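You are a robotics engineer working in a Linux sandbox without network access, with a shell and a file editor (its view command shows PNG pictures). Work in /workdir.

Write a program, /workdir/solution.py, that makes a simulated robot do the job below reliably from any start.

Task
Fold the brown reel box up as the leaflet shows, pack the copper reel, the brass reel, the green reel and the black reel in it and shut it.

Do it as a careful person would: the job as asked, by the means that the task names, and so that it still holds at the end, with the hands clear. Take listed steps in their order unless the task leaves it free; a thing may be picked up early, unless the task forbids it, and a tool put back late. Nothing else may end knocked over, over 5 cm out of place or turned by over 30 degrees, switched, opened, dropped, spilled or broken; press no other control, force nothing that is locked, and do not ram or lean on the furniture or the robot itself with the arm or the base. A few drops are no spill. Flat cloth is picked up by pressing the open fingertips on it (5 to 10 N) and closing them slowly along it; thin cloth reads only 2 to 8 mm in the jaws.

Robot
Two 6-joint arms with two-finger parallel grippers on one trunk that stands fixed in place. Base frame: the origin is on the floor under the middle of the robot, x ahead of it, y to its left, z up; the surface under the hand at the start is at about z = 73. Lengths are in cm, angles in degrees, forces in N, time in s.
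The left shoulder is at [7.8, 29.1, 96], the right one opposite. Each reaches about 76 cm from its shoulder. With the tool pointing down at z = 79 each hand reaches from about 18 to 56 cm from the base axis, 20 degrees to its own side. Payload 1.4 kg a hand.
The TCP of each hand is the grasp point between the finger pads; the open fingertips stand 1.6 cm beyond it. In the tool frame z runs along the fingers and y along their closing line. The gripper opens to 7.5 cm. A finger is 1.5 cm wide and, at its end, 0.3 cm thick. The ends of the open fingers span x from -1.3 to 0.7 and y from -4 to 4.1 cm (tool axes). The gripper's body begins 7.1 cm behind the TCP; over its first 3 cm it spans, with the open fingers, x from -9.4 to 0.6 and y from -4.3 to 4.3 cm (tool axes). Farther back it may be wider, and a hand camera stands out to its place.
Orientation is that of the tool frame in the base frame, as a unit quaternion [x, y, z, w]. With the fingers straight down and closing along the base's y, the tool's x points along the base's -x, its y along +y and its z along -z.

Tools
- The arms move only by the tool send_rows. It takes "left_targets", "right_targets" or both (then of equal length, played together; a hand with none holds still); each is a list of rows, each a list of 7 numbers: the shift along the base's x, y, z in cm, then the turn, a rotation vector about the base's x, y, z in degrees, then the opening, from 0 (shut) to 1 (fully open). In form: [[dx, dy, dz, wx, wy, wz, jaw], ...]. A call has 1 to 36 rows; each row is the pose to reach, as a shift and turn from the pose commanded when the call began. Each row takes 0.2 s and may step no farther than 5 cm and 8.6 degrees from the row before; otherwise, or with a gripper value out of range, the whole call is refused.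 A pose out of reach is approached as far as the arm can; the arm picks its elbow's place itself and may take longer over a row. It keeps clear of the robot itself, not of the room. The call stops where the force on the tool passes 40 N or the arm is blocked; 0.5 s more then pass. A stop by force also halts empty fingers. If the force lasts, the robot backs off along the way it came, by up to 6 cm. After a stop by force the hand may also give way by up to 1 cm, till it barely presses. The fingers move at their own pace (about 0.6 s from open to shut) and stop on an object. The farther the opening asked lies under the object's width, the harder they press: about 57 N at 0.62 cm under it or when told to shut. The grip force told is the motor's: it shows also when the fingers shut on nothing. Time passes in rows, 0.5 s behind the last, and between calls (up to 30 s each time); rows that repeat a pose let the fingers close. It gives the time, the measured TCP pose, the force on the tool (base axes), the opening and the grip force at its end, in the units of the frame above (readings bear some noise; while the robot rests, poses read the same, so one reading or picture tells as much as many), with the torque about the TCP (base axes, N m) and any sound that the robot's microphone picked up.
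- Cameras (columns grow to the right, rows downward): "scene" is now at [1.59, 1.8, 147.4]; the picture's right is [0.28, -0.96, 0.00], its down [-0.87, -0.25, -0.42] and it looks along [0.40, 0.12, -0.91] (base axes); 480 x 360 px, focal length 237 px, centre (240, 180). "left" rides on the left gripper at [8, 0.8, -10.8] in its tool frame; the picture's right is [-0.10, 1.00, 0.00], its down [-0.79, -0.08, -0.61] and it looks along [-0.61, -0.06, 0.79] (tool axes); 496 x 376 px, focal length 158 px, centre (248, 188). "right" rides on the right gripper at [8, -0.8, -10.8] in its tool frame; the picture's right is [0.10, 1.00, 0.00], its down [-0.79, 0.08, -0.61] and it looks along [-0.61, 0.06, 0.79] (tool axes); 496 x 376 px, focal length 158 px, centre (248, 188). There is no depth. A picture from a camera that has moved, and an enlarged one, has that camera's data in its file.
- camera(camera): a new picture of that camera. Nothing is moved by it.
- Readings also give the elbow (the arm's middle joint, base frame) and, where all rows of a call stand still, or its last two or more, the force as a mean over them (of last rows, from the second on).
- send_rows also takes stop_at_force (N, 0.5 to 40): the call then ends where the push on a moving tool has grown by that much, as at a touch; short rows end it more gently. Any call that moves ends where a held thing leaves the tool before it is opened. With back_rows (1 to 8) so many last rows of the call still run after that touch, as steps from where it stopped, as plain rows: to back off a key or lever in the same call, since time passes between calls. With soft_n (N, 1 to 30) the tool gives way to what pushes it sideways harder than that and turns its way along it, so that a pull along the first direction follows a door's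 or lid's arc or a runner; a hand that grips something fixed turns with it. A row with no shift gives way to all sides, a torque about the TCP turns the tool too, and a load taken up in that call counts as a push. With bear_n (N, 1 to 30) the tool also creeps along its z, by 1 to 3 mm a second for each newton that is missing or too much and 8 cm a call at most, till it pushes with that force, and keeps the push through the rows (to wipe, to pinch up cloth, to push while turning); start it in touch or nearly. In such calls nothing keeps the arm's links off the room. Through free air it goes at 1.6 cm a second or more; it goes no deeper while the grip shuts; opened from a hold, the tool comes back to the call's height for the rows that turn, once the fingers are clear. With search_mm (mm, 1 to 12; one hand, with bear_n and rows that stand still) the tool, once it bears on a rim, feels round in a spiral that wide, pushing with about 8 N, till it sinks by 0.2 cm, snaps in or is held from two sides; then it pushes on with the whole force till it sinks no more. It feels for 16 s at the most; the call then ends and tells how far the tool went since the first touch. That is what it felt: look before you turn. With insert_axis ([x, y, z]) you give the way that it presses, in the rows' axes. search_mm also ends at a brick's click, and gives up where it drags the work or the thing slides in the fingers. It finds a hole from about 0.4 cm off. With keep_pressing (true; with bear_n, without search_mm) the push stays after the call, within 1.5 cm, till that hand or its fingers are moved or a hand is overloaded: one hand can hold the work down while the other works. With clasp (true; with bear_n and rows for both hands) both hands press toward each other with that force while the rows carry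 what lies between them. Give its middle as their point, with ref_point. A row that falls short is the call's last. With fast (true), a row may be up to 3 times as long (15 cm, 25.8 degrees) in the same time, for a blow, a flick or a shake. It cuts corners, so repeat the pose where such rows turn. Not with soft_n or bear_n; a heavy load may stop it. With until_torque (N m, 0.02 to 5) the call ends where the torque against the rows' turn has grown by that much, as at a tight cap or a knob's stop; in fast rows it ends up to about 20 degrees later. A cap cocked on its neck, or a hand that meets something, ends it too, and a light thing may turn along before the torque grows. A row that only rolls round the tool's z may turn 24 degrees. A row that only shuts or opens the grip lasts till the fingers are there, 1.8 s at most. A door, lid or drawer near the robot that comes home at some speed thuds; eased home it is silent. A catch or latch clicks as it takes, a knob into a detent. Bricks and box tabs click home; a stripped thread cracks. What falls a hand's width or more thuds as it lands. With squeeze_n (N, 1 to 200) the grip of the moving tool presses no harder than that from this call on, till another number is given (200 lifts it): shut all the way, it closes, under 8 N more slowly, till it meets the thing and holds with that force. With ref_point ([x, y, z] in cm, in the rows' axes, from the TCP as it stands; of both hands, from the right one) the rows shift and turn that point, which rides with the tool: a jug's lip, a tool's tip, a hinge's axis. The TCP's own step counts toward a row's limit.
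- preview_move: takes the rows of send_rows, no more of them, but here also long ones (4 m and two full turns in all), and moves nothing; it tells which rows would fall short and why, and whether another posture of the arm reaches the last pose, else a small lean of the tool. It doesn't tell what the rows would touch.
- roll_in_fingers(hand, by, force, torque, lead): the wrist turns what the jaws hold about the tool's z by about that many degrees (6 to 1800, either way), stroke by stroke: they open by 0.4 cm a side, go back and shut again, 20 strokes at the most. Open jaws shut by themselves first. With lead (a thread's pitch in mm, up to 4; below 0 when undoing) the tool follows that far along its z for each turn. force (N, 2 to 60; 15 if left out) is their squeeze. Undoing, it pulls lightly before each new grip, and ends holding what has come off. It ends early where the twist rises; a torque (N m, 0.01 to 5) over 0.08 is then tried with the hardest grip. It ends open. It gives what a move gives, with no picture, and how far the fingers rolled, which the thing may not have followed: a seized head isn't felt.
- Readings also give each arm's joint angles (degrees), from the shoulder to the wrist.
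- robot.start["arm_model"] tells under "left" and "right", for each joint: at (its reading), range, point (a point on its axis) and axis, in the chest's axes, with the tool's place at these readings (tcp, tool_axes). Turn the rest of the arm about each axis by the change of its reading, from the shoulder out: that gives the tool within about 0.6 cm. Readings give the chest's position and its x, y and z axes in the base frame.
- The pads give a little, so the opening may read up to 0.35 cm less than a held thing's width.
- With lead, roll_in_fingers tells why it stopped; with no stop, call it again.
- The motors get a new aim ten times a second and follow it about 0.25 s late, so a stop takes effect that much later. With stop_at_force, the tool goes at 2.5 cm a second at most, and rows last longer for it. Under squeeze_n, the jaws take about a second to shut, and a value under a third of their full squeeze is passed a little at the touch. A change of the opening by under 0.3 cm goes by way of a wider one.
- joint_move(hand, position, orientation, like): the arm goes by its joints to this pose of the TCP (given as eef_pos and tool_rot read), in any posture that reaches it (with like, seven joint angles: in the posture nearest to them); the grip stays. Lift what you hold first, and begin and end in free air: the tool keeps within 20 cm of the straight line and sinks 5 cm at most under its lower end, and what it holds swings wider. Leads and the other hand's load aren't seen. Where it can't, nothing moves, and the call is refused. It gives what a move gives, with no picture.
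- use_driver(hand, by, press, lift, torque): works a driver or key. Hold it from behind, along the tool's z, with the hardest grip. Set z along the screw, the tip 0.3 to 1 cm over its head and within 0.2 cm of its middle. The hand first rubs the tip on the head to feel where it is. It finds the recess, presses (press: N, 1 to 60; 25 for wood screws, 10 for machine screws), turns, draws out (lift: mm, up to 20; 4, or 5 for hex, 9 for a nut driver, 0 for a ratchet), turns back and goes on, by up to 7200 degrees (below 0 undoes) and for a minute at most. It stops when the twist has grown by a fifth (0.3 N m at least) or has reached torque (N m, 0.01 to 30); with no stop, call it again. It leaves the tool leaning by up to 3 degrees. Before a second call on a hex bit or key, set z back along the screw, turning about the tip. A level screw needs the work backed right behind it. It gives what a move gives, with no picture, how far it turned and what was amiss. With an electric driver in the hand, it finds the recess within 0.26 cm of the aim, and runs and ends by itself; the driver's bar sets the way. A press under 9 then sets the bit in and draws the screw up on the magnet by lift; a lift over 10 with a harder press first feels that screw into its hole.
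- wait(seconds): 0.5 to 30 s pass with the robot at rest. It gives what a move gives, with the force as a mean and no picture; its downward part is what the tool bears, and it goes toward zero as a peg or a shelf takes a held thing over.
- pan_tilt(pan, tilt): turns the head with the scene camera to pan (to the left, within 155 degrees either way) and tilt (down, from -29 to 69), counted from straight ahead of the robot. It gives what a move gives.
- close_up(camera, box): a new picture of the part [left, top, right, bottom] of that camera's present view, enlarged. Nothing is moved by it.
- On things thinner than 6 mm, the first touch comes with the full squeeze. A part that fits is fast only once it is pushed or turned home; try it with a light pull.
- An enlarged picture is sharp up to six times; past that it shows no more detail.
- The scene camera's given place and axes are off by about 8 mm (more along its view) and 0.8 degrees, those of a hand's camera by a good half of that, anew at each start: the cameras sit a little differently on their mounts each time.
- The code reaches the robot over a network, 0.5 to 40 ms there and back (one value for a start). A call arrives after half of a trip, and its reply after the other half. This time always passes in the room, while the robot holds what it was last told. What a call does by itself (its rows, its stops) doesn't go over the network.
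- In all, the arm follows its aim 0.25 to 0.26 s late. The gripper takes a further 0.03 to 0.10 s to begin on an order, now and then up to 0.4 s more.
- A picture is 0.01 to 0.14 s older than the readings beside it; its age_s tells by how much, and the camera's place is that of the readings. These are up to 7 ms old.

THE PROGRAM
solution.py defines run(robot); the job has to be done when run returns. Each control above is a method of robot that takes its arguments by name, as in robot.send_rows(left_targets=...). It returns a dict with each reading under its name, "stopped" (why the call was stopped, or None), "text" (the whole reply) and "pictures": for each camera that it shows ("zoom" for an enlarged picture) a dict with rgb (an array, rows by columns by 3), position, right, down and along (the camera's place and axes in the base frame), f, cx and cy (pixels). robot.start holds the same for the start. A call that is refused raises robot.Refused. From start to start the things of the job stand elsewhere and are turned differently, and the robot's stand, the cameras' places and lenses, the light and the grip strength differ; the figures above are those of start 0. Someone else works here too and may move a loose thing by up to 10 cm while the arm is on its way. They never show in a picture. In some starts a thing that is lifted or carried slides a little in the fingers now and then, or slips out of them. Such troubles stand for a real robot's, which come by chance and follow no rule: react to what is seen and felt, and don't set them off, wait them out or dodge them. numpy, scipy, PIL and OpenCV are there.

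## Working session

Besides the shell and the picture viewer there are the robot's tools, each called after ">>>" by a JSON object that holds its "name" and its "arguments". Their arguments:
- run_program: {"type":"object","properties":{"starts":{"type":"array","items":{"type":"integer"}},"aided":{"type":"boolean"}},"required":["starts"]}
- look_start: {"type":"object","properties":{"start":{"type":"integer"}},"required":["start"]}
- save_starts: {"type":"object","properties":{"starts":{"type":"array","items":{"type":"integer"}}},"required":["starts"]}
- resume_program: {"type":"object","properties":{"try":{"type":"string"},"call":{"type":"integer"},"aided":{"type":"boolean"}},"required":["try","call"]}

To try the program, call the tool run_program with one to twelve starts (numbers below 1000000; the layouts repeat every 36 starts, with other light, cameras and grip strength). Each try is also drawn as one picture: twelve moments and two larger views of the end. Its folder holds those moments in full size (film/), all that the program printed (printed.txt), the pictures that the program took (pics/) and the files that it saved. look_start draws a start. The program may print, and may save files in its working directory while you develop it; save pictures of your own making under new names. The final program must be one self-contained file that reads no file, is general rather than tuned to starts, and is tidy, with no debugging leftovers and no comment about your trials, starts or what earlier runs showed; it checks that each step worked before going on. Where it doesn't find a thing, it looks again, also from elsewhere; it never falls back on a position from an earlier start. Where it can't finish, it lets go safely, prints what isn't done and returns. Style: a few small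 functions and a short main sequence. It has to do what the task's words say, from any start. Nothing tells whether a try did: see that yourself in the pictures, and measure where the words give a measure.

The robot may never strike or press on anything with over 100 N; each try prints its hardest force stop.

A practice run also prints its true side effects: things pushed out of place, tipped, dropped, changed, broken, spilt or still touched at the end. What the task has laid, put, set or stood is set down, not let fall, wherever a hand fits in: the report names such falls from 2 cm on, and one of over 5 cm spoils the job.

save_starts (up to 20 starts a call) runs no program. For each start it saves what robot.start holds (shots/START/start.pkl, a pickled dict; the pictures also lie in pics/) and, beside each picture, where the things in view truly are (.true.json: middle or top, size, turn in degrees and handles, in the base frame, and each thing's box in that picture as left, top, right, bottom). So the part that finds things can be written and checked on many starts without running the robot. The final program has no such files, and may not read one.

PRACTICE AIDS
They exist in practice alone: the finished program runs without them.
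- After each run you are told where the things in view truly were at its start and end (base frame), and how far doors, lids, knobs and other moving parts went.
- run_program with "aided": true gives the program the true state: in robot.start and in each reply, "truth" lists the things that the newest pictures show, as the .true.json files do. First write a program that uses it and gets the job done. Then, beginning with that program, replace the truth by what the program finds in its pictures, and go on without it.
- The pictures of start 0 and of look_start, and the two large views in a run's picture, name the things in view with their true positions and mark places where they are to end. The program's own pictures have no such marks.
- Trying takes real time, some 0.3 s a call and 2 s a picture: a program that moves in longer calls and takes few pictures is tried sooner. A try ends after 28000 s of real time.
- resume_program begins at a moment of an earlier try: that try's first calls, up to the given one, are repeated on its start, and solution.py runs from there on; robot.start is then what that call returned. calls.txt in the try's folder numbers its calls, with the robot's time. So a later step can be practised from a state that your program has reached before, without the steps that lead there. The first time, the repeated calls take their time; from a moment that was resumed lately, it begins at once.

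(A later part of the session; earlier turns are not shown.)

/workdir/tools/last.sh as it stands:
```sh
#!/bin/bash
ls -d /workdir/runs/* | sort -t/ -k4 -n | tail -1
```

>>> {"name": "run_program", "arguments": {"starts": [360,361,362,363,364,365,366,367,369,370]}}

```text
start 360: the program ran to its end; ended at 525 s after 281 calls; force stops 0; side effects: none; picture: runs/086_start360/film.png
truly, at the start (base frame, cm): brown reel box middle [38.1, 4.8, 73.1], turned -96.0 degrees; copper reel middle [19.8, -11.7, 74.0], turned -4.0 degrees; brown reel box inside top [38.3, 4.7, 73.3], turned -96.0 degrees; brass reel middle [21.9, 30.1, 74.0], turned -62.0 degrees; green reel middle [32.0, -16.0, 74.0], turned -86.0 degrees; black reel middle [54.0, 26.8, 74.0], turned -71.0 degrees; brown reel box left front ear middle [30.1, 17.4, 73.1], turned to -0.0 degrees (shut 90.0, open 0.0); brown reel box left side middle [39.3, 16.4, 73.1], turned to 0.0 degrees (shut 90.0, open 0.0); brown reel box left back ear middle [48.5, 15.5, 73.1], turned to 0.0 degrees (shut 90.0, open 0.0); brown reel box front wall middle [28.9, 5.7, 73.1], turned to -0.0 degrees (shut 90.0, open 0.0); brown reel box right front ear middle [27.7, -5.9, 73.1], turned to -0.0 degrees (shut 90.0, open 0.0); brown reel box wall top middle [26.1, 6.0, 73.1], turned to -0.0 degrees (shut 90.0, open 0.0); brown reel box inner wall middle [23.2, 6.3, 73.1], turned to -0.0 degrees (shut 90.0, open 0.0); brown reel box right side middle [36.9, -6.9, 73.1], turned to 0.0 degrees (shut 90.0, open 0.0); brown reel box back wall middle [47.3, 3.8, 73.1], turned to -0.0 degrees (shut 90.0, open 0.0); brown reel box left lid wing middle [57.3, 13.4, 73.1], turned to 0.0 degrees (shut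 90.0, open 0.0)
truly, at the end (base frame, cm): brown reel box middle [35.9, -2.6, 73.1], turned 8.0 degrees; black reel middle [34.2, -3.9, 74.3], turned 24.0 degrees; wire guide middle [33.5, -52.5, 74.8], turned -90.0 degrees; wire guide middle [33.5, -58.0, 74.8], turned -90.0 degrees; clamp bar middle [26.5, -57.0, 73.6], turned 0.0 degrees; axle pin middle [34.4, -64.5, 76.3], turned -90.0 degrees; axle pin middle [38.2, -64.5, 76.3], turned -90.0 degrees; steel thumb nut middle [26.5, -65.5, 73.7], turned -90.0 degrees; axle pin middle [42.0, -64.5, 76.3], turned -90.0 degrees; pin rack middle [42.0, -64.5, 74.3], turned -90.0 degrees; grooved roller middle [33.0, -72.5, 73.7], turned -90.0 degrees; grooved roller middle [41.6, -72.5, 73.7], turned -90.0 degrees; slide block middle [48.0, -28.5, 73.8], turned 0.0 degrees; grooved roller middle [37.3, -79.1, 73.7], turned -90.0 degrees; grooved roller middle [50.2, -72.5, 73.7], turned -90.0 degrees; grooved roller middle [45.9, -79.1, 73.7], turned -90.0 degrees
truly, parts that move: brown reel box left front ear turns from 90 (shut) to 0 (open) degrees: -0 at the start, -20.2 to 143.4 on the way, 89.6 at the end; brown reel box left side turns from 90 (shut) to 0 (open) degrees: 0 at the start, 0 to 143.6 on the way, 89.6 at the end; brown reel box left back ear turns from 90 (shut) to 0 (open) degrees: 0 at the start, -20.2 to 149.4 on the way, 89.4 at the end; brown reel box front wall turns from 90 (shut) to 0 (open) degrees: -0 at the start, -0 to 90.3 on the way, 89.4 at the end; brown reel box right front ear turns from 90 (shut) to 0 (open) degrees: -0 at the start, -25.4 to 140.6 on the way, 89.6 at the end; brown reel box wall top turns from 90 (shut) to 0 (open) degrees: -0 at the start, -0 to 90.3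 on the way, 85 at the end; brown reel box inner wall turns from 90 (shut) to 0 (open) degrees: -0 at the start, -0 to 109 on the way, 94.1 at the end; brown reel box right side turns from 90 (shut) to 0 (open) degrees: 0 at the start, 0 to 145.5 on the way, 89 at the end
Could not fold the right side up: stopped in row 3 (right hand): the held thing left the tool; the commanded pose is now the measured one.
The box is folded, packed and shut.

start 361: the program ran to its end; ended at 149 s after 112 calls; force stops 0; side effects: none; picture: runs/086_start361/film.png
truly, at the start (base frame, cm): brown reel box middle [34.8, -6.3, 73.1], turned -92.0 degrees; copper reel middle [27.8, -29.1, 74.0], turned -62.0 degrees; brown reel box inside top [35.0, -6.3, 73.3], turned -92.0 degrees; brass reel middle [39.2, 15.6, 74.0], turned -68.0 degrees; green reel middle [38.9, -30.7, 74.0], turned -145.0 degrees; black reel middle [53.7, 18.6, 74.0], turned -95.0 degrees; brown reel box left side middle [35.1, 5.4, 73.1], turned to 0.0 degrees (shut 90.0, open 0.0); brown reel box left front ear middle [25.9, 5.7, 73.1], turned to -0.0 degrees (shut 90.0, open 0.0); brown reel box left back ear middle [44.3, 5.1, 73.1], turned to 0.0 degrees (shut 90.0, open 0.0); brown reel box front wall middle [25.6, -6.0, 73.1], turned to -0.0 degrees (shut 90.0, open 0.0); brown reel box wall top middle [22.7, -5.9, 73.1], turned to -0.0 degrees (shut 90.0, open 0.0); brown reel box right side middle [34.4, -18.0, 73.1], turned to 0.0 degrees (shut 90.0, open 0.0); brown reel box back wall middle [44.0, -6.6, 73.1], turned to -0.0 degrees (shut 90.0, open 0.0); brown reel box inner wall middle [19.8, -5.8, 73.1], turned to -0.0 degrees (shut 90.0, open 0.0); brown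 reel box right front ear middle [25.2, -17.7, 73.1], turned to -0.0 degrees (shut 90.0, open 0.0); brown reel box left lid wing middle [53.3, 3.7, 73.1], turned to 0.0 degrees (shut 90.0, open 0.0)
truly, at the end (base frame, cm): brown reel box middle [34.8, -6.3, 73.1], turned -92.0 degrees; copper reel middle [27.8, -29.1, 74.0], turned -62.0 degrees; brown reel box inside top [35.0, -6.3, 73.3], turned -92.0 degrees; brass reel middle [39.2, 15.6, 74.0], turned -68.0 degrees; green reel middle [38.9, -30.7, 74.0], turned -145.0 degrees; black reel middle [53.7, 18.6, 74.0], turned -95.0 degrees; brown reel box right front ear middle [25.2, -17.7, 73.1], turned to -0.0 degrees (shut 90.0, open 0.0); brown reel box right side middle [34.4, -18.0, 73.1], turned to 0.0 degrees (shut 90.0, open 0.0); brown reel box right back ear middle [43.6, -18.3, 73.1], turned to 0.0 degrees (shut 90.0, open 0.0); slide block middle [48.0, -43.5, 73.8], turned 0.0 degrees; brown reel box front wall middle [25.6, -6.0, 73.1], turned to -0.0 degrees (shut 90.0, open 0.0); brown reel box left front ear middle [25.9, 5.7, 73.1], turned to -0.0 degrees (shut 90.0, open 0.0); brown reel box wall top middle [22.7, -5.9, 73.1], turned to -0.0 degrees (shut 90.0, open 0.0); brown reel box left side middle [35.1, 5.4, 73.1], turned to 0.0 degrees (shut 90.0, open 0.0); brown reel box inner wall middle [19.8, -5.8, 73.1], turned to -0.0 degrees (shut 90.0, open 0.0); brown reel box right lid wing middle [52.7, -17.5, 73.1], turned to 0.0 degrees (shut 90.0, open 0.0)
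truly, parts that move: brown reel box left side turns from 90 (shut) to 0 (open) degrees: 0 at the start, 0 to 0 on the way, 0 at the end; brown reel box left front ear turns from 90 (shut) to 0 (open) degrees: -0 at the start, -0 to -0 on the way, -0 at the end; brown reel box left back ear turns from 90 (shut) to 0 (open) degrees: 0 at the start, 0 to 0 on the way, 0 at the end; brown reel box front wall turns from 90 (shut) to 0 (open) degrees: -0 at the start, -0 to -0 on the way, -0 at the end; brown reel box wall top turns from 90 (shut) to 0 (open) degrees: -0 at the start, -0 to -0 on the way, -0 at the end; brown reel box right side turns from 90 (shut) to 0 (open) degrees: 0 at the start, 0 to 0 on the way, 0 at the end; brown reel box back wall turns from 90 (shut) to 0 (open) degrees: -0 at the start, -0 to -0 on the way, -0 at the end; brown reel box inner wall turns from 90 (shut) to 0 (open) degrees: -0 at the start, -0 to -0 on the way, -0 at the end
Could not find the blank: a camera does not show the blank.
Could not find the blank: a camera does not show the blank.
Could not find the blank: a camera does not show the blank.
Could not find the blank: a camera does not show the blank.
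Could not find the blank: a camera does not show the blank.
Not done: find the blank; fold the left side up; fold the right side up; fold the left ears in; fold the right ears in; fold the front wall over the ears; lock the front wall's tabs; raise the back wall and fold the flap; fold the left wing; fold the right wing; stand the lid up; pack the copper reel; pack the brass reel; pack the green reel; pack the black reel; shut the lid

start 362: the program ran to its end; ended at 523 s after 277 calls; force stops 0; side effects: none; picture: runs/086_start362/film.png
truly, at the start (base frame, cm): brown reel box middle [40.5, -13.8, 73.1], turned -62.0 degrees; copper reel middle [37.1, -37.6, 74.0], turned 97.0 degrees; brown reel box inside top [40.6, -13.7, 73.3], turned -62.0 degrees; brass reel middle [40.4, 14.5, 74.0], turned 12.0 degrees; green reel middle [48.2, -37.4, 74.0], turned -89.0 degrees; black reel middle [29.8, 12.8, 74.0], turned -148.0 degrees; brown reel box right front ear middle [37.8, -28.5, 73.1], turned to -0.0 degrees (shut 90.0, open 0.0); brown reel box right side middle [46.0, -24.2, 73.1], turned to 0.0 degrees (shut 90.0, open 0.0); brown reel box wall top middle [29.8, -19.5, 73.1], turned to -0.0 degrees (shut 90.0, open 0.0); brown reel box front wall middle [32.3, -18.2, 73.1], turned to -0.0 degrees (shut 90.0, open 0.0); brown reel box inner wall middle [27.3, -20.9, 73.1], turned to -0.0 degrees (shut 90.0, open 0.0); brown reel box left side middle [35.0, -3.5, 73.1], turned to 0.0 degrees (shut 90.0, open 0.0); brown reel box left front ear middle [26.8, -7.8, 73.1], turned to -0.0 degrees (shut 90.0, open 0.0); slide block middle [48.0, -48.5, 73.8], turned 0.0 degrees; brown reel box left back ear middle [43.1,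 0.8, 73.1], turned to 0.0 degrees (shut 90.0, open 0.0); brown reel box right back ear middle [54.1, -19.8, 73.1], turned to 0.0 degrees (shut 90.0, open 0.0)
truly, at the end (base frame, cm): brown reel box middle [35.9, -3.0, 73.1], turned 8.0 degrees; brass reel middle [31.1, -0.5, 74.3], turned 109.0 degrees; green reel middle [37.6, 0.5, 74.3], turned 9.0 degrees; black reel middle [34.0, -5.0, 74.3], turned -5.0 degrees; slide block middle [48.0, -48.5, 73.8], turned 0.0 degrees; wire guide middle [33.5, -72.5, 74.8], turned -90.0 degrees; clamp bar middle [26.5, -77.0, 73.6], turned 0.0 degrees; wire guide middle [33.5, -78.0, 74.8], turned -90.0 degrees; axle pin middle [34.4, -84.5, 76.3], turned -90.0 degrees; axle pin middle [38.2, -84.5, 76.3], turned -90.0 degrees; steel thumb nut middle [26.5, -85.5, 73.7], turned -90.0 degrees; axle pin middle [42.0, -84.5, 76.3], turned -90.0 degrees; pin rack middle [42.0, -84.5, 74.3], turned -90.0 degrees; axle pin middle [45.8, -84.5, 76.3], turned -90.0 degrees; axle pin middle [49.6, -84.5, 76.3], turned -90.0 degrees; brown reel box wall top middle [36.7, -9.3, 78.3], turned to 86.9 degrees (shut 90.0, open 0.0)
truly, parts that move: brown reel box right front ear turns from 90 (shut) to 0 (open) degrees: -0 at the start, -12.5 to 139.9 on the way, 89.6 at the end; brown reel box right side turns from 90 (shut) to 0 (open) degrees: 0 at the start, 0 to 140.6 on the way, 89.2 at the end; brown reel box wall top turns from 90 (shut) to 0 (open) degrees: -0 at the start, -0.1 to 90.4 on the way, 86.9 at the end; brown reel box front wall turns from 90 (shut) to 0 (open) degrees: -0 at the start, -0 to 90.3 on the way, 89.4 at the end; brown reel box inner wall turns from 90 (shut) to 0 (open) degrees: -0 at the start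, -0 to 105 on the way, 92.3 at the end; brown reel box left side turns from 90 (shut) to 0 (open) degrees: 0 at the start, -0.1 to 144.6 on the way, 90.1 at the end; brown reel box left front ear turns from 90 (shut) to 0 (open) degrees: -0 at the start, -23 to 140 on the way, 89.6 at the end; brown reel box left back ear turns from 90 (shut) to 0 (open) degrees: 0 at the start, -22.9 to 152.7 on the way, 89.5 at the end
The box is folded, packed and shut.

start 363: the program ran to its end; ended at 461 s after 244 calls; force stops 0; side effects: none; picture: runs/086_start363/film.png
truly, at the start (base frame, cm): brown reel box middle [31.1, -3.9, 73.1], turned -94.0 degrees; copper reel middle [40.0, -21.5, 74.0], turned -14.0 degrees; brown reel box inside top [31.3, -3.9, 73.3], turned -94.0 degrees; brass reel middle [38.0, 17.5, 74.0], turned 109.0 degrees; green reel middle [30.8, -31.6, 74.0], turned 67.0 degrees; black reel middle [52.1, 18.5, 74.0], turned -72.0 degrees; brown reel box left side middle [32.0, 7.8, 73.1], turned to 0.0 degrees (shut 90.0, open 0.0); brown reel box right side middle [30.3, -15.6, 73.1], turned to 0.0 degrees (shut 90.0, open 0.0); brown reel box left back ear middle [41.1, 7.2, 73.1], turned to 0.0 degrees (shut 90.0, open 0.0); brown reel box right back ear middle [39.5, -16.2, 73.1], turned to 0.0 degrees (shut 90.0, open 0.0); brown reel box left front ear middle [22.7, 8.4, 73.1], turned to -0.0 degrees (shut 90.0, open 0.0); brown reel box back wall middle [40.3, -4.5, 73.1], turned to -0.0 degrees (shut 90.0, open 0.0); brown reel box right front ear middle [21.1, -14.9, 73.1], turned to -0.0 degrees (shut 90.0, open 0.0); brown reel box front wall middle [21.9, -3.2, 73.1], turned to -0.0 degrees (shut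 90.0, open 0.0); brown reel box wall top middle [19.1, -3.0, 73.1], turned to -0.0 degrees (shut 90.0, open 0.0); brown reel box left lid wing middle [50.1, 5.4, 73.1], turned to 0.0 degrees (shut 90.0, open 0.0)
truly, at the end (base frame, cm): brown reel box middle [35.9, -2.9, 73.1], turned 8.0 degrees; black reel middle [34.1, -5.0, 74.3], turned 26.0 degrees; wire guide middle [28.5, -62.5, 74.8], turned -90.0 degrees; wire guide middle [28.5, -68.0, 74.8], turned -90.0 degrees; slide block middle [43.0, -38.5, 73.8], turned 0.0 degrees; clamp bar middle [21.5, -67.0, 73.6], turned 0.0 degrees; axle pin middle [29.4, -74.5, 76.3], turned -90.0 degrees; axle pin middle [33.2, -74.5, 76.3], turned -90.0 degrees; axle pin middle [37.0, -74.5, 76.3], turned -90.0 degrees; pin rack middle [37.0, -74.5, 74.3], turned -90.0 degrees; axle pin middle [40.8, -74.5, 76.3], turned -90.0 degrees; steel thumb nut middle [21.5, -75.5, 73.7], turned -90.0 degrees; axle pin middle [44.6, -74.5, 76.3], turned -90.0 degrees; grooved roller middle [28.0, -82.5, 73.7], turned -90.0 degrees; grooved roller middle [36.6, -82.5, 73.7], turned -90.0 degrees; leaflet middle [65.9, -65.0, 86.3], turned -90.0 degrees
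truly, parts that move: brown reel box left side turns from 90 (shut) to 0 (open) degrees: 0 at the start, 0 to 143.4 on the way, 90.3 at the end; brown reel box right side turns from 90 (shut) to 0 (open) degrees: 0 at the start, 0 to 143.5 on the way, 89.1 at the end; brown reel box left back ear turns from 90 (shut) to 0 (open) degrees: 0 at the start, -19.7 to 153 on the way, 89.5 at the end; brown reel box right back ear turns from 90 (shut) to 0 (open) degrees: 0 at the start, -20 to 153 on the way, 89.7 at the end; brown reel box left front ear turns from 90 (shut) to 0 (open) degrees: -0 at the start, -19.7 to 142.1 on the way, 89.6 at the end; brown reel box back wall turns from 90 (shut) to 0 (open) degrees: -0 at the start, -3.8 to 90.5 on the way, 87.8 at the end; brown reel box right front ear turns from 90 (shut) to 0 (open) degrees: -0 at the start, -20 to 139.1 on the way, 89.6 at the end; brown reel box front wall turns from 90 (shut) to 0 (open) degrees: -0 at the start, -0 to 90.6 on the way, 89.5 at the end
The box is folded, packed and shut.

start 364: the program ran to its end; ended at 478 s after 250 calls; force stops 0; side effects: none; picture: runs/086_start364/film.png
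truly, at the start (base frame, cm): brown reel box middle [40.8, 13.1, 73.1], turned -111.0 degrees; copper reel middle [54.3, -12.9, 74.0], turned -12.0 degrees; brown reel box inside top [40.9, 13.1, 73.3], turned -111.0 degrees; brass reel middle [26.5, 31.3, 74.0], turned -26.0 degrees; green reel middle [27.5, -22.7, 74.0], turned -21.0 degrees; black reel middle [49.8, 31.9, 74.0], turned -64.0 degrees; brown reel box right front ear middle [28.0, 5.4, 73.1], turned to -0.0 degrees (shut 90.0, open 0.0); brown reel box right side middle [36.7, 2.2, 73.1], turned to -0.0 degrees (shut 90.0, open 0.0); brown reel box left front ear middle [36.3, 27.3, 73.1], turned to -0.0 degrees (shut 90.0, open 0.0); brown reel box wall top middle [29.5, 17.4, 73.1], turned to 0.0 degrees (shut 90.0, open 0.0); brown reel box inner wall middle [26.8, 18.4, 73.1], turned to 0.0 degrees (shut 90.0, open 0.0); brown reel box front wall middle [32.2, 16.4, 73.1], turned to -0.0 degrees (shut 90.0, open 0.0); brown reel box left side middle [44.9, 24.1, 73.1], turned to -0.0 degrees (shut 90.0, open 0.0); brown reel box right back ear middle [45.2, -1.1, 73.1], turned to 0.0 degrees (shut 90.0, open 0.0); brown reel box left back ear middle [53.5, 20.8, 73.1], turned to 0.0 degrees (shut 90.0, open 0.0); brown reel box back wall middle [49.4, 9.9, 73.2], turned to 0.0 degrees (shut 90.0, open 0.0)
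truly, at the end (base frame, cm): brown reel box middle [35.9, -2.3, 73.1], turned 7.0 degrees; black reel middle [34.0, -4.6, 74.3], turned 33.0 degrees; wire guide middle [33.5, -52.5, 74.8], turned -90.0 degrees; wire guide middle [33.5, -58.0, 74.8], turned -90.0 degrees; clamp bar middle [26.5, -57.0, 73.6], turned 0.0 degrees; axle pin middle [34.4, -64.5, 76.3], turned -90.0 degrees; axle pin middle [38.2, -64.5, 76.3], turned -90.0 degrees; steel thumb nut middle [26.5, -65.5, 73.7], turned -90.0 degrees; axle pin middle [42.0, -64.5, 76.3], turned -90.0 degrees; pin rack middle [42.0, -64.5, 74.3], turned -90.0 degrees; grooved roller middle [33.0, -72.5, 73.7], turned -90.0 degrees; grooved roller middle [41.6, -72.5, 73.7], turned -90.0 degrees; slide block middle [48.0, -28.5, 73.8], turned 0.0 degrees; grooved roller middle [37.3, -79.1, 73.7], turned -90.0 degrees; grooved roller middle [50.2, -72.5, 73.7], turned -90.0 degrees; grooved roller middle [45.9, -79.1, 73.7], turned -90.0 degrees
truly, parts that move: brown reel box right front ear turns from 90 (shut) to 0 (open) degrees: -0 at the start, -27.1 to 141.1 on the way, 89.6 at the end; brown reel box right side turns from 90 (shut) to 0 (open) degrees: -0 at the start, -0.1 to 146.1 on the way, 89.2 at the end; brown reel box left front ear turns from 90 (shut) to 0 (open) degrees: -0 at the start, -17.5 to 141.3 on the way, 89.6 at the end; brown reel box wall top turns from 90 (shut) to 0 (open) degrees: 0 at the start, -0.1 to 91.3 on the way, 85.8 at the end; brown reel box inner wall turns from 90 (shut) to 0 (open) degrees: 0 at the start, 0 to 107.5 on the way, 93.3 at the end; brown reel box front wall turns from 90 (shut) to 0 (open) degrees: -0 at the start, -0 to 90.3 on the way, 89.4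 at the end; brown reel box left side turns from 90 (shut) to 0 (open) degrees: -0 at the start, -0 to 142.6 on the way, 89.3 at the end; brown reel box right back ear turns from 90 (shut) to 0 (open) degrees: 0 at the start, -27.1 to 151.8 on the way, 89.4 at the end
The box is folded, packed and shut.

start 365: the program ran to its end; ended at 520 s after 277 calls; force stops 0; side effects: none; picture: runs/086_start365/film.png
truly, at the start (base frame, cm): brown reel box middle [41.9, -16.9, 73.1], turned -102.0 degrees; copper reel middle [39.0, -39.4, 74.0], turned 65.0 degrees; brown reel box inside top [42.1, -17.0, 73.3], turned -102.0 degrees; brass reel middle [40.5, 11.3, 74.0], turned -147.0 degrees; green reel middle [55.1, -35.7, 74.0], turned -66.0 degrees; black reel middle [65.2, 13.7, 74.0], turned -25.0 degrees; brown reel box right front ear middle [30.4, -26.5, 73.1], turned to -0.0 degrees (shut 90.0, open 0.0); brown reel box front wall middle [32.9, -15.0, 73.1], turned to -0.0 degrees (shut 90.0, open 0.0); brown reel box right side middle [39.5, -28.4, 73.1], turned to 0.0 degrees (shut 90.0, open 0.0); brown reel box wall top middle [30.0, -14.4, 73.1], turned to -0.0 degrees (shut 90.0, open 0.0); brown reel box inner wall middle [27.3, -13.8, 73.1], turned to -0.0 degrees (shut 90.0, open 0.0); brown reel box right back ear middle [48.5, -30.3, 73.1], turned to 0.0 degrees (shut 90.0, open 0.0); brown reel box back wall middle [50.9, -18.8, 73.1], turned to -0.0 degrees (shut 90.0, open 0.0); brown reel box left front ear middle [35.3, -3.6, 73.1], turned to -0.0 degrees (shut 90.0, open 0.0); brown reel box left side middle [44.3, -5.5, 73.1], turned to 0.0 degrees (shut 90.0, open 0.0); brown reel box right lid wing middle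 [57.5, -31.1, 73.1], turned to 0.0 degrees (shut 90.0, open 0.0)
truly, at the end (base frame, cm): brown reel box middle [36.4, -1.7, 73.1], turned 9.0 degrees; brass reel middle [31.5, 0.6, 74.3], turned -48.0 degrees; black reel middle [34.4, -5.3, 74.3], turned 67.0 degrees; wire guide middle [38.5, -72.5, 74.8], turned -90.0 degrees; slide block middle [53.0, -48.5, 73.8], turned 0.0 degrees; clamp bar middle [31.5, -77.0, 73.6], turned 0.0 degrees; wire guide middle [38.5, -78.0, 74.8], turned -90.0 degrees; axle pin middle [39.4, -84.5, 76.3], turned -90.0 degrees; steel thumb nut middle [31.5, -85.5, 73.7], turned -90.0 degrees; axle pin middle [43.2, -84.5, 76.3], turned -90.0 degrees; axle pin middle [47.0, -84.5, 76.3], turned -90.0 degrees; pin rack middle [47.0, -84.5, 74.3], turned -90.0 degrees; axle pin middle [50.8, -84.5, 76.3], turned -90.0 degrees
truly, parts that move: brown reel box right front ear turns from 90 (shut) to 0 (open) degrees: -0 at the start, -15.5 to 140.2 on the way, 89.6 at the end; brown reel box front wall turns from 90 (shut) to 0 (open) degrees: -0 at the start, -0 to 90.3 on the way, 89.4 at the end; brown reel box right side turns from 90 (shut) to 0 (open) degrees: 0 at the start, 0 to 141.9 on the way, 89.2 at the end; brown reel box wall top turns from 90 (shut) to 0 (open) degrees: -0 at the start, -0 to 90.6 on the way, 85.9 at the end; brown reel box inner wall turns from 90 (shut) to 0 (open) degrees: -0 at the start, -0 to 109.4 on the way, 93.3 at the end; brown reel box right back ear turns from 90 (shut) to 0 (open) degrees: 0 at the start, -15.4 to 152.1 on the way, 89.4 at the end; brown reel box back wall turns from 90 (shut) to 0 (open) degrees: -0 at the start, -4.9 to 90.5 on the way, 87 at the end; brown reel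 box left front ear turns from 90 (shut) to 0 (open) degrees: -0 at the start, -19.2 to 142.7 on the way, 89.6 at the end
The box is folded, packed and shut.

start 366: the program ran to its end; ended at 480 s after 257 calls; force stops 0; side effects: none; picture: runs/086_start366/film.png
truly, at the start (base frame, cm): brown reel box middle [32.9, 2.4, 73.1], turned -70.0 degrees; copper reel middle [39.7, -13.8, 74.0], turned 41.0 degrees; brown reel box inside top [33.0, 2.4, 73.3], turned -70.0 degrees; brass reel middle [37.1, 28.5, 74.0], turned 4.0 degrees; green reel middle [47.8, -17.0, 74.0], turned -65.0 degrees; black reel middle [29.4, 29.9, 74.0], turned 38.0 degrees; wire guide middle [28.5, -52.5, 74.8], turned -90.0 degrees; wire guide middle [28.5, -58.0, 74.8], turned -90.0 degrees; clamp bar middle [21.5, -57.0, 73.6], turned 0.0 degrees; brown reel box left side middle [28.9, 13.4, 73.1], turned to 0.0 degrees (shut 90.0, open 0.0); brown reel box left back ear middle [37.5, 16.5, 73.1], turned to 0.0 degrees (shut 90.0, open 0.0); axle pin middle [29.4, -64.5, 76.3], turned -90.0 degrees; axle pin middle [33.2, -64.5, 76.3], turned -90.0 degrees; brown reel box left front ear middle [20.2, 10.2, 73.1], turned to -0.0 degrees (shut 90.0, open 0.0); axle pin middle [37.0, -64.5, 76.3], turned -90.0 degrees; slide block middle [43.0, -28.5, 73.8], turned 0.0 degrees
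truly, at the end (base frame, cm): brown reel box middle [36.2, -2.2, 73.1], turned 7.0 degrees; black reel middle [34.2, -4.7, 74.3], turned -180.0 degrees; wire guide middle [28.5, -52.5, 74.8], turned -90.0 degrees; wire guide middle [28.5, -58.0, 74.8], turned -90.0 degrees; clamp bar middle [21.5, -57.0, 73.6], turned 0.0 degrees; axle pin middle [29.4, -64.5, 76.3], turned -90.0 degrees; axle pin middle [33.2, -64.5, 76.3], turned -90.0 degrees; axle pin middle [37.0, -64.5, 76.3], turned -90.0 degrees; pin rack middle [37.0, -64.5, 74.3], turned -90.0 degrees; axle pin middle [40.8, -64.5, 76.3], turned -90.0 degrees; steel thumb nut middle [21.5, -65.5, 73.7], turned -90.0 degrees; grooved roller middle [28.0, -72.5, 73.7], turned -90.0 degrees; grooved roller middle [36.6, -72.5, 73.7], turned -90.0 degrees; slide block middle [43.0, -28.5, 73.8], turned 0.0 degrees; grooved roller middle [45.2, -72.5, 73.7], turned -90.0 degrees; grooved roller middle [32.3, -79.1, 73.7], turned -90.0 degrees
truly, parts that move: brown reel box left side turns from 90 (shut) to 0 (open) degrees: 0 at the start, 0 to 143.8 on the way, 89 at the end; brown reel box left back ear turns from 90 (shut) to 0 (open) degrees: 0 at the start, -20.6 to 151.7 on the way, 89.4 at the end; brown reel box left front ear turns from 90 (shut) to 0 (open) degrees: -0 at the start, -20.7 to 140.2 on the way, 89.6 at the end; brown reel box right front ear turns from 90 (shut) to 0 (open) degrees: -0 at the start, -27.9 to 141.8 on the way, 89.6 at the end; brown reel box right side turns from 90 (shut) to 0 (open) degrees: 0 at the start, -0.1 to 146.7 on the way, 89.3 at the end; brown reel box left lid wing turns from 90 (shut) to 0 (open) degrees: 0 at the start, 0 to 166.3 on the way, 93.6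 at the end; brown reel box front wall turns from 90 (shut) to 0 (open) degrees: -0 at the start, -0 to 90.3 on the way, 89.4 at the end; brown reel box back wall turns from 90 (shut) to 0 (open) degrees: -0 at the start, -5.2 to 90.5 on the way, 87.4 at the end
The box is folded, packed and shut.

start 367: the program ran to its end; ended at 483 s after 251 calls; force stops 0; side effects: none; picture: runs/086_start367/film.png
truly, at the start (base frame, cm): brown reel box middle [40.2, 7.2, 73.1], turned -76.0 degrees; copper reel middle [34.0, -17.1, 74.0], turned 7.0 degrees; brown reel box inside top [40.3, 7.3, 73.3], turned -76.0 degrees; brass reel middle [40.9, 24.7, 74.0], turned -98.0 degrees; green reel middle [48.8, -22.4, 74.0], turned -128.0 degrees; black reel middle [28.9, 24.5, 74.0], turned -35.0 degrees; brown reel box right front ear middle [34.1, -6.4, 73.1], turned to -0.0 degrees (shut 90.0, open 0.0); brown reel box right side middle [43.1, -4.1, 73.1], turned to 0.0 degrees (shut 90.0, open 0.0); brown reel box wall top middle [28.4, 4.2, 73.1], turned to -0.0 degrees (shut 90.0, open 0.0); brown reel box front wall middle [31.2, 4.9, 73.1], turned to -0.0 degrees (shut 90.0, open 0.0); brown reel box inner wall middle [25.7, 3.5, 73.1], turned to -0.0 degrees (shut 90.0, open 0.0); brown reel box left front ear middle [28.3, 16.2, 73.1], turned to -0.0 degrees (shut 90.0, open 0.0); brown reel box left side middle [37.3, 18.6, 73.1], turned to 0.0 degrees (shut 90.0, open 0.0); brown reel box right back ear middle [52.0, -1.8, 73.1], turned to 0.0 degrees (shut 90.0, open 0.0); brown reel box left back ear middle [46.1, 20.8, 73.1], turned to 0.0 degrees (shut 90.0, open 0.0); brown reel box back wall middle [49.1, 9.5, 73.1], turned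 to -0.0 degrees (shut 90.0, open 0.0)
truly, at the end (base frame, cm): green reel middle [37.9, 1.8, 74.3], turned -29.0 degrees; black reel middle [33.8, -3.7, 74.3], turned 108.0 degrees; wire guide middle [38.5, -57.5, 74.8], turned -90.0 degrees; clamp bar middle [31.5, -62.0, 73.6], turned 0.0 degrees; wire guide middle [38.5, -63.0, 74.8], turned -90.0 degrees; axle pin middle [39.4, -69.5, 76.3], turned -90.0 degrees; steel thumb nut middle [31.5, -70.5, 73.7], turned -90.0 degrees; axle pin middle [43.2, -69.5, 76.3], turned -90.0 degrees; axle pin middle [47.0, -69.5, 76.3], turned -90.0 degrees; pin rack middle [47.0, -69.5, 74.3], turned -90.0 degrees; grooved roller middle [38.0, -77.5, 73.7], turned -90.0 degrees; slide block middle [53.0, -33.5, 73.8], turned 0.0 degrees; grooved roller middle [46.6, -77.5, 73.7], turned -90.0 degrees; grooved roller middle [42.3, -84.1, 73.7], turned -90.0 degrees; grooved roller middle [55.2, -77.5, 73.7], turned -90.0 degrees; grooved roller middle [50.9, -84.1, 73.7], turned -90.0 degrees
truly, parts that move: brown reel box right front ear turns from 90 (shut) to 0 (open) degrees: -0 at the start, -28.1 to 142.1 on the way, 89.6 at the end; brown reel box right side turns from 90 (shut) to 0 (open) degrees: 0 at the start, 0 to 147 on the way, 89.4 at the end; brown reel box wall top turns from 90 (shut) to 0 (open) degrees: -0 at the start, -0 to 92.1 on the way, 86.2 at the end; brown reel box front wall turns from 90 (shut) to 0 (open) degrees: -0 at the start, -0 to 90.3 on the way, 89.5 at the end; brown reel box inner wall turns from 90 (shut) to 0 (open) degrees: -0 at the start, -0 to 110.6 on the way, 93.3 at the end; brown reel box left front ear turns from 90 (shut) to 0 (open) degrees: -0 at the start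, -19.3 to 141.8 on the way, 89.6 at the end; brown reel box left side turns from 90 (shut) to 0 (open) degrees: 0 at the start, 0 to 143.2 on the way, 89 at the end; brown reel box right back ear turns from 90 (shut) to 0 (open) degrees: 0 at the start, -28.1 to 152.6 on the way, 89.5 at the end
The box is folded, packed and shut.

start 369: the program ran to its end; ended at 480 s after 250 calls; force stops 0; side effects: none; picture: runs/086_start369/film.png
truly, at the start (base frame, cm): brown reel box middle [43.2, 2.5, 73.1], turned -65.0 degrees; copper reel middle [32.5, -26.4, 74.0], turned -74.0 degrees; brown reel box inside top [43.4, 2.5, 73.3], turned -65.0 degrees; brass reel middle [33.9, 27.1, 74.0], turned -16.0 degrees; green reel middle [52.4, -17.7, 74.0], turned 27.0 degrees; black reel middle [69.5, 23.3, 74.0], turned -130.0 degrees; brown reel box left side middle [38.3, 13.1, 73.1], turned to 0.0 degrees (shut 90.0, open 0.0); brown reel box right front ear middle [39.7, -12.0, 73.1], turned to -0.0 degrees (shut 90.0, open 0.0); brown reel box left front ear middle [29.9, 9.2, 73.1], turned to -0.0 degrees (shut 90.0, open 0.0); brown reel box left back ear middle [46.7, 16.9, 73.1], turned to 0.0 degrees (shut 90.0, open 0.0); brown reel box inner wall middle [29.6, -3.8, 73.1], turned to -0.0 degrees (shut 90.0, open 0.0); brown reel box wall top middle [32.2, -2.6, 73.1], turned to -0.0 degrees (shut 90.0, open 0.0); brown reel box right side middle [48.1, -8.2, 73.1], turned to 0.0 degrees (shut 90.0, open 0.0); brown reel box front wall middle [34.8, -1.4, 73.1], turned to -0.0 degrees (shut 90.0, open 0.0); brown reel box back wall middle [51.6, 6.3, 73.1], turned to -0.0 degrees (shut 90.0, open 0.0); brown reel box left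 lid wing middle [55.4, 19.7, 73.1], turned to 0.0 degrees (shut 90.0, open 0.0)
truly, at the end (base frame, cm): brown reel box middle [36.1, -2.4, 73.1], turned 8.0 degrees; black reel middle [34.1, -4.6, 74.3], turned -33.0 degrees; clamp bar middle [36.5, -62.0, 73.6], turned 0.0 degrees; wire guide middle [43.5, -57.5, 74.8], turned -90.0 degrees; wire guide middle [43.5, -63.0, 74.8], turned -90.0 degrees; steel thumb nut middle [36.5, -70.5, 73.7], turned -90.0 degrees; axle pin middle [44.4, -69.5, 76.3], turned -90.0 degrees; axle pin middle [48.2, -69.5, 76.3], turned -90.0 degrees; pin rack middle [52.0, -69.5, 74.3], turned -90.0 degrees; grooved roller middle [43.0, -77.5, 73.7], turned -90.0 degrees; slide block middle [58.0, -33.5, 73.8], turned 0.0 degrees; grooved roller middle [51.6, -77.5, 73.7], turned -90.0 degrees; grooved roller middle [47.3, -84.1, 73.7], turned -90.0 degrees; brown reel box wall top middle [36.9, -8.7, 78.3], turned to 87.0 degrees (shut 90.0, open 0.0); brown reel box front wall middle [37.0, -9.1, 75.7], turned to 89.4 degrees (shut 90.0, open 0.0)
truly, parts that move: brown reel box left side turns from 90 (shut) to 0 (open) degrees: 0 at the start, 0 to 143.6 on the way, 89.2 at the end; brown reel box right front ear turns from 90 (shut) to 0 (open) degrees: -0 at the start, -29 to 142.3 on the way, 89.6 at the end; brown reel box left front ear turns from 90 (shut) to 0 (open) degrees: -0 at the start, -20.3 to 140.8 on the way, 89.6 at the end; brown reel box left back ear turns from 90 (shut) to 0 (open) degrees: 0 at the start, -20.2 to 153 on the way, 89.4 at the end; brown reel box inner wall turns from 90 (shut) to 0 (open) degrees: -0 at the start, -0 to 110.7 on the way, 92.6 at the end; brown reel box wall top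 turns from 90 (shut) to 0 (open) degrees: -0 at the start, -0 to 93.7 on the way, 87 at the end; brown reel box right side turns from 90 (shut) to 0 (open) degrees: 0 at the start, 0 to 147.2 on the way, 89.5 at the end; brown reel box front wall turns from 90 (shut) to 0 (open) degrees: -0 at the start, -0 to 90.3 on the way, 89.4 at the end
The box is folded, packed and shut.

start 370: the program ran to its end; ended at 504 s after 257 calls; force stops 0; side effects: none; picture: runs/086_start370/film.png
truly, at the start (base frame, cm): brown reel box middle [40.7, -12.3, 73.1], turned -82.0 degrees; copper reel middle [36.6, -30.2, 74.0], turned 90.0 degrees; brown reel box inside top [40.9, -12.3, 73.3], turned -82.0 degrees; brass reel middle [33.7, 13.3, 74.0], turned 60.0 degrees; green reel middle [60.0, -33.3, 74.0], turned -90.0 degrees; black reel middle [59.3, 14.8, 74.0], turned -158.0 degrees; brown reel box right front ear middle [33.1, -25.1, 73.1], turned to -0.0 degrees (shut 90.0, open 0.0); brown reel box right side middle [42.3, -23.9, 73.1], turned to 0.0 degrees (shut 90.0, open 0.0); brown reel box right back ear middle [51.4, -22.6, 73.1], turned to 0.0 degrees (shut 90.0, open 0.0); brown reel box front wall middle [31.6, -13.5, 73.1], turned to -0.0 degrees (shut 90.0, open 0.0); brown reel box wall top middle [28.7, -13.9, 73.1], turned to -0.0 degrees (shut 90.0, open 0.0); brown reel box inner wall middle [25.9, -14.3, 73.1], turned to -0.0 degrees (shut 90.0, open 0.0); brown reel box back wall middle [49.8, -11.0, 73.1], turned to -0.0 degrees (shut 90.0, open 0.0); slide block middle [53.0, -43.5, 73.8], turned 0.0 degrees; brown reel box right lid wing middle [60.2, -20.3, 73.1], turned to 0.0 degrees (shut 90.0, open 0.0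); brown reel box left front ear middle [29.9, -1.9, 73.1], turned to -0.0 degrees (shut 90.0, open 0.0)
truly, at the end (base frame, cm): black reel middle [34.3, -4.5, 74.3], turned -60.0 degrees; wire guide middle [38.5, -67.5, 74.8], turned -90.0 degrees; clamp bar middle [31.5, -72.0, 73.6], turned 0.0 degrees; wire guide middle [38.5, -73.0, 74.8], turned -90.0 degrees; slide block middle [53.0, -43.5, 73.8], turned 0.0 degrees; axle pin middle [39.4, -79.5, 76.3], turned -90.0 degrees; steel thumb nut middle [31.5, -80.5, 73.7], turned -90.0 degrees; axle pin middle [43.2, -79.5, 76.3], turned -90.0 degrees; axle pin middle [47.0, -79.5, 76.3], turned -90.0 degrees; pin rack middle [47.0, -79.5, 74.3], turned -90.0 degrees; axle pin middle [50.8, -79.5, 76.3], turned -90.0 degrees; axle pin middle [54.6, -79.5, 76.3], turned -90.0 degrees; grooved roller middle [38.0, -87.5, 73.7], turned -90.0 degrees; brown reel box wall top middle [37.0, -8.4, 78.3], turned to 86.4 degrees (shut 90.0, open 0.0)
truly, parts that move: brown reel box right front ear turns from 90 (shut) to 0 (open) degrees: -0 at the start, -27.9 to 137.6 on the way, 89.6 at the end; brown reel box right side turns from 90 (shut) to 0 (open) degrees: 0 at the start, 0 to 146.5 on the way, 89.1 at the end; brown reel box right back ear turns from 90 (shut) to 0 (open) degrees: 0 at the start, -27.9 to 151.5 on the way, 89.5 at the end; brown reel box front wall turns from 90 (shut) to 0 (open) degrees: -0 at the start, -0 to 90.4 on the way, 89.4 at the end; brown reel box wall top turns from 90 (shut) to 0 (open) degrees: -0 at the start, -0 to 92.4 on the way, 86.4 at the end; brown reel box inner wall turns from 90 (shut) to 0 (open) degrees: -0 at the start, -0 to 110.8 on the way, 92.7 at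 the end; brown reel box back wall turns from 90 (shut) to 0 (open) degrees: -0 at the start, -4.4 to 90.5 on the way, 88.8 at the end; brown reel box right lid wing turns from 90 (shut) to 0 (open) degrees: 0 at the start, 0 to 169.5 on the way, 95.7 at the end
The box is folded, packed and shut.
```

```bash
cd /workdir && cp -r src /tmp/src_086 && python3 tools/ends.py 86 ; ls runs/086_start361 runs/086_start361/pics | head -60; cat tools/ends.py; cat tools/mont.py; ls loc dev
```

```text
runs/086_start361:
calls.txt
film
film.png
pics
printed.txt
solution.py

runs/086_start361/pics:
000_left.json
000_left.png
000_right.json
000_right.png
000_scene.json
000_scene.png
002_scene.json
002_scene.png
004_zoom.json
004_zoom.png
005_zoom.json
005_zoom.png
008_left.json
008_left.png
009_right.json
009_right.png
011_left.json
011_left.png
012_right.json
012_right.png
015_left.json
015_left.png
016_right.json
016_right.png
018_left.json
018_left.png
019_right.json
019_right.png
021_left.json
021_left.png
022_right.json
022_right.png
030_zoom.json
030_zoom.png
031_zoom.json
031_zoom.png
034_left.json
034_left.png
035_right.json
035_right.png
037_left.json
037_left.png
038_right.json
038_right.png
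041_left.json
041_left.png
042_right.json
042_right.png
044_left.json
044_left.png
045_right.json
# ends.py RUN : last zoom picture of each start -> pics/m.png
import sys,glob
from PIL import Image,ImageDraw
D=sorted(glob.glob('/workdir/runs/%03d_*'%int(sys.argv[1])));W,H,C=400,300,4
M=Image.new('RGB',(W*C,H*-(-len(D)//C)))
for i,d in enumerate(D):
    im=Image.open(sorted(glob.glob(d+'/pics/*zoom.png'))[-1]).convert('RGB').resize((W,H));ImageDraw.Draw(im).text((4,4),d[18:],fill='yellow');M.paste(im,(i%C*W,i//C*H))
M.save('/workdir/pics/m.png')
import sys,glob,cv2,numpy as np,subprocess,os
# usage: mont.py [run|last] [pattern] [cols] [width] [slice]
a=sys.argv[1:]+[None]*5
run=subprocess.check_output('/workdir/tools/last.sh').decode().strip() if a[0] in(None,'last') else glob.glob('/workdir/runs/'+(a[0] if '_' in a[0] else f'{int(a[0]):03d}_*'))[0]
fs=[f for f in sorted(glob.glob(run+'/'+(a[1] or 'pics/*.png'))) if '/000_' not in f]
if a[4]: fs=eval('fs[%s]'%a[4]) if ':' in a[4] else [fs[int(i)] for i in a[4].split(',')]
cols=int(a[2] or 3);w=int(a[3] or 480);h=w*3//4
ims=[]
for f in fs:
    im=cv2.resize(cv2.imread(f),(w,h),interpolation=cv2.INTER_CUBIC if w>496 else cv2.INTER_AREA);cv2.putText(im,os.path.basename(f)[:-4],(3,14),0,.45,(0,255,255),1);ims.append(im)
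while len(ims)%cols: ims.append(ims[0]*0)
cv2.imwrite('/workdir/pics/m.png',np.vstack([np.hstack(ims[i:i+cols]) for i in range(0,len(ims),cols)]))
dev:
all.py
e1.py
e2.py
e3.py
e4.py
e5.py
e6.py
harness.py
lid.py

loc:
case.py
d1.py
d2.py
design.py
dry.py
f1.py
f2.py
full.py
g1.py
g2.py
k1.py
k2.py
k3.py
k4.py
k5.py
k6.py
looks.py
m1.py
m2.py
m3.py
one.py
q.py
r0.py
r1.py
r2.py
reach.py
rec.py
s1.py
sweep.py
t1.py
t2.py
t3.py
t4.py
try.py
u1.py
u2.py
u3.py
v0.py
v1.py
v2.py
v3.py
v4.py
v5.py
v6.py
v7.py
v8.py
v9.py
```

View /workdir/pics/m.png

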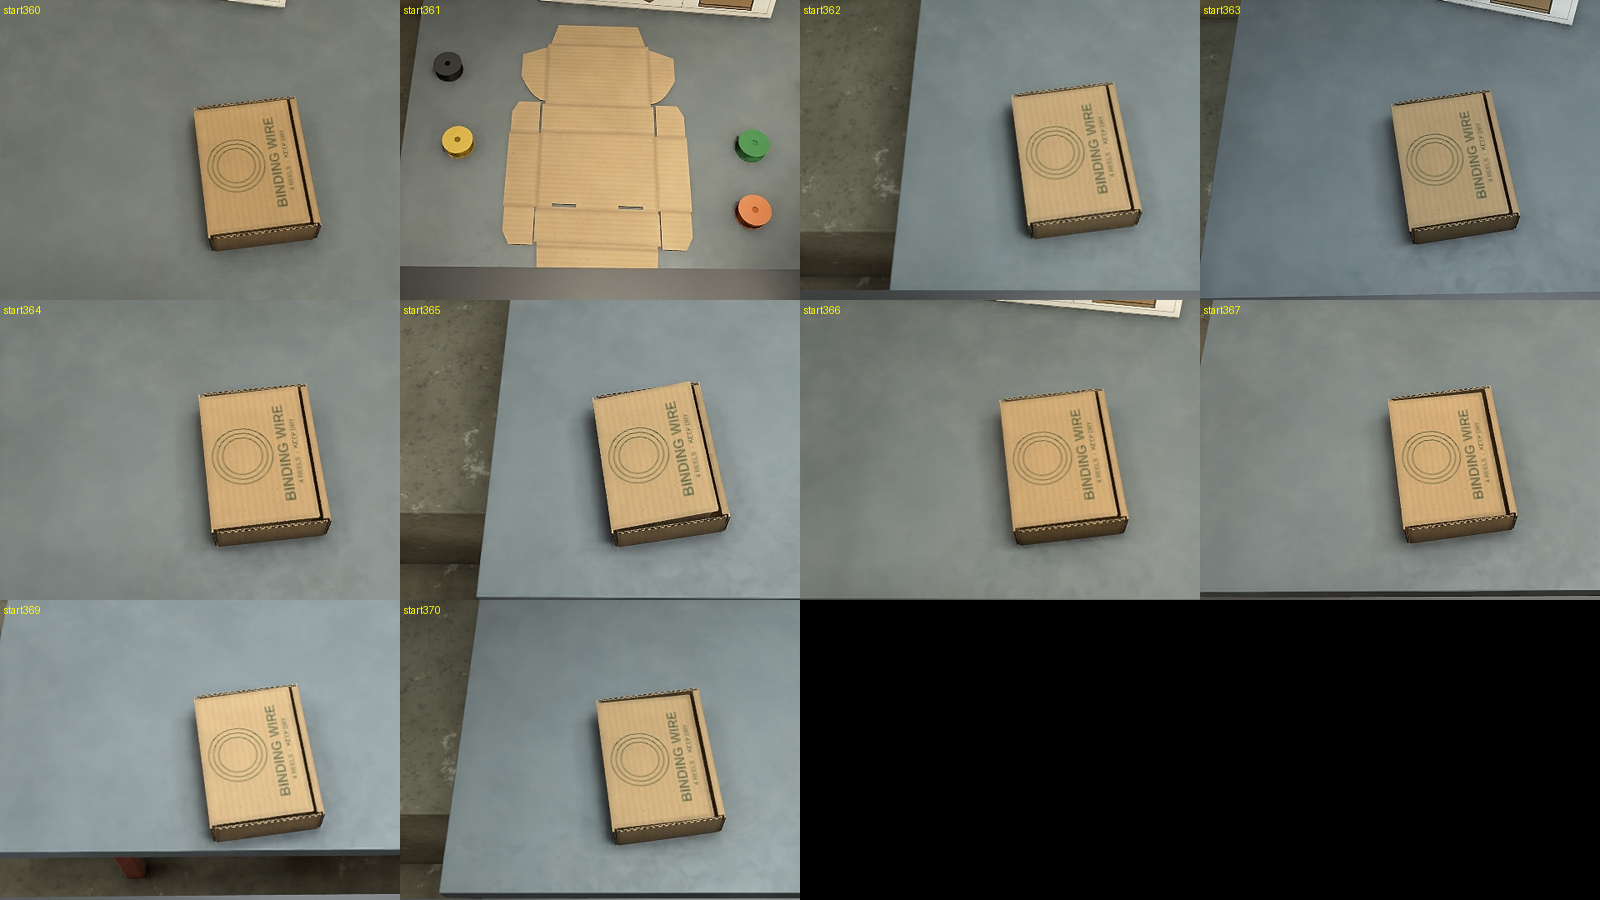

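```bash
cd /workdir && python3 tools/mont.py 086_start361 'pics/*.png' 4 400 1:13; ls runs/086_start365/film; cat runs/086_start365/printed.txt; tail -22 runs/086_start365/calls.txt | cut -c1-250
```

```text
00_0s.png
01_27s.png
02_59s.png
03_80s.png
04_112s.png
05_146s.png
06_174s.png
07_217s.png
08_271s.png
09_342s.png
10_424s.png
11_520s.png
The box is folded, packed and shut.
256 470.1 s close_up
257 470.2 s close_up
258 471.7 s send_rows
259 471.7 s close_up
260 471.8 s close_up
261 478.2 s send_rows
262 482.6 s send_rows
263 484.3 s send_rows
264 485.0 s joint_move
265 485.1 s close_up
266 488.8 s send_rows
267 493.0 s send_rows
268 496.7 s send_rows
269 500.1 s send_rows
270 502.0 s send_rows
271 504.3 s send_rows
272 506.5 s send_rows
273 509.1 s send_rows
274 515.6 s wait
275 520.0 s send_rows
276 520.0 s close_up
277 520.1 s close_up
```

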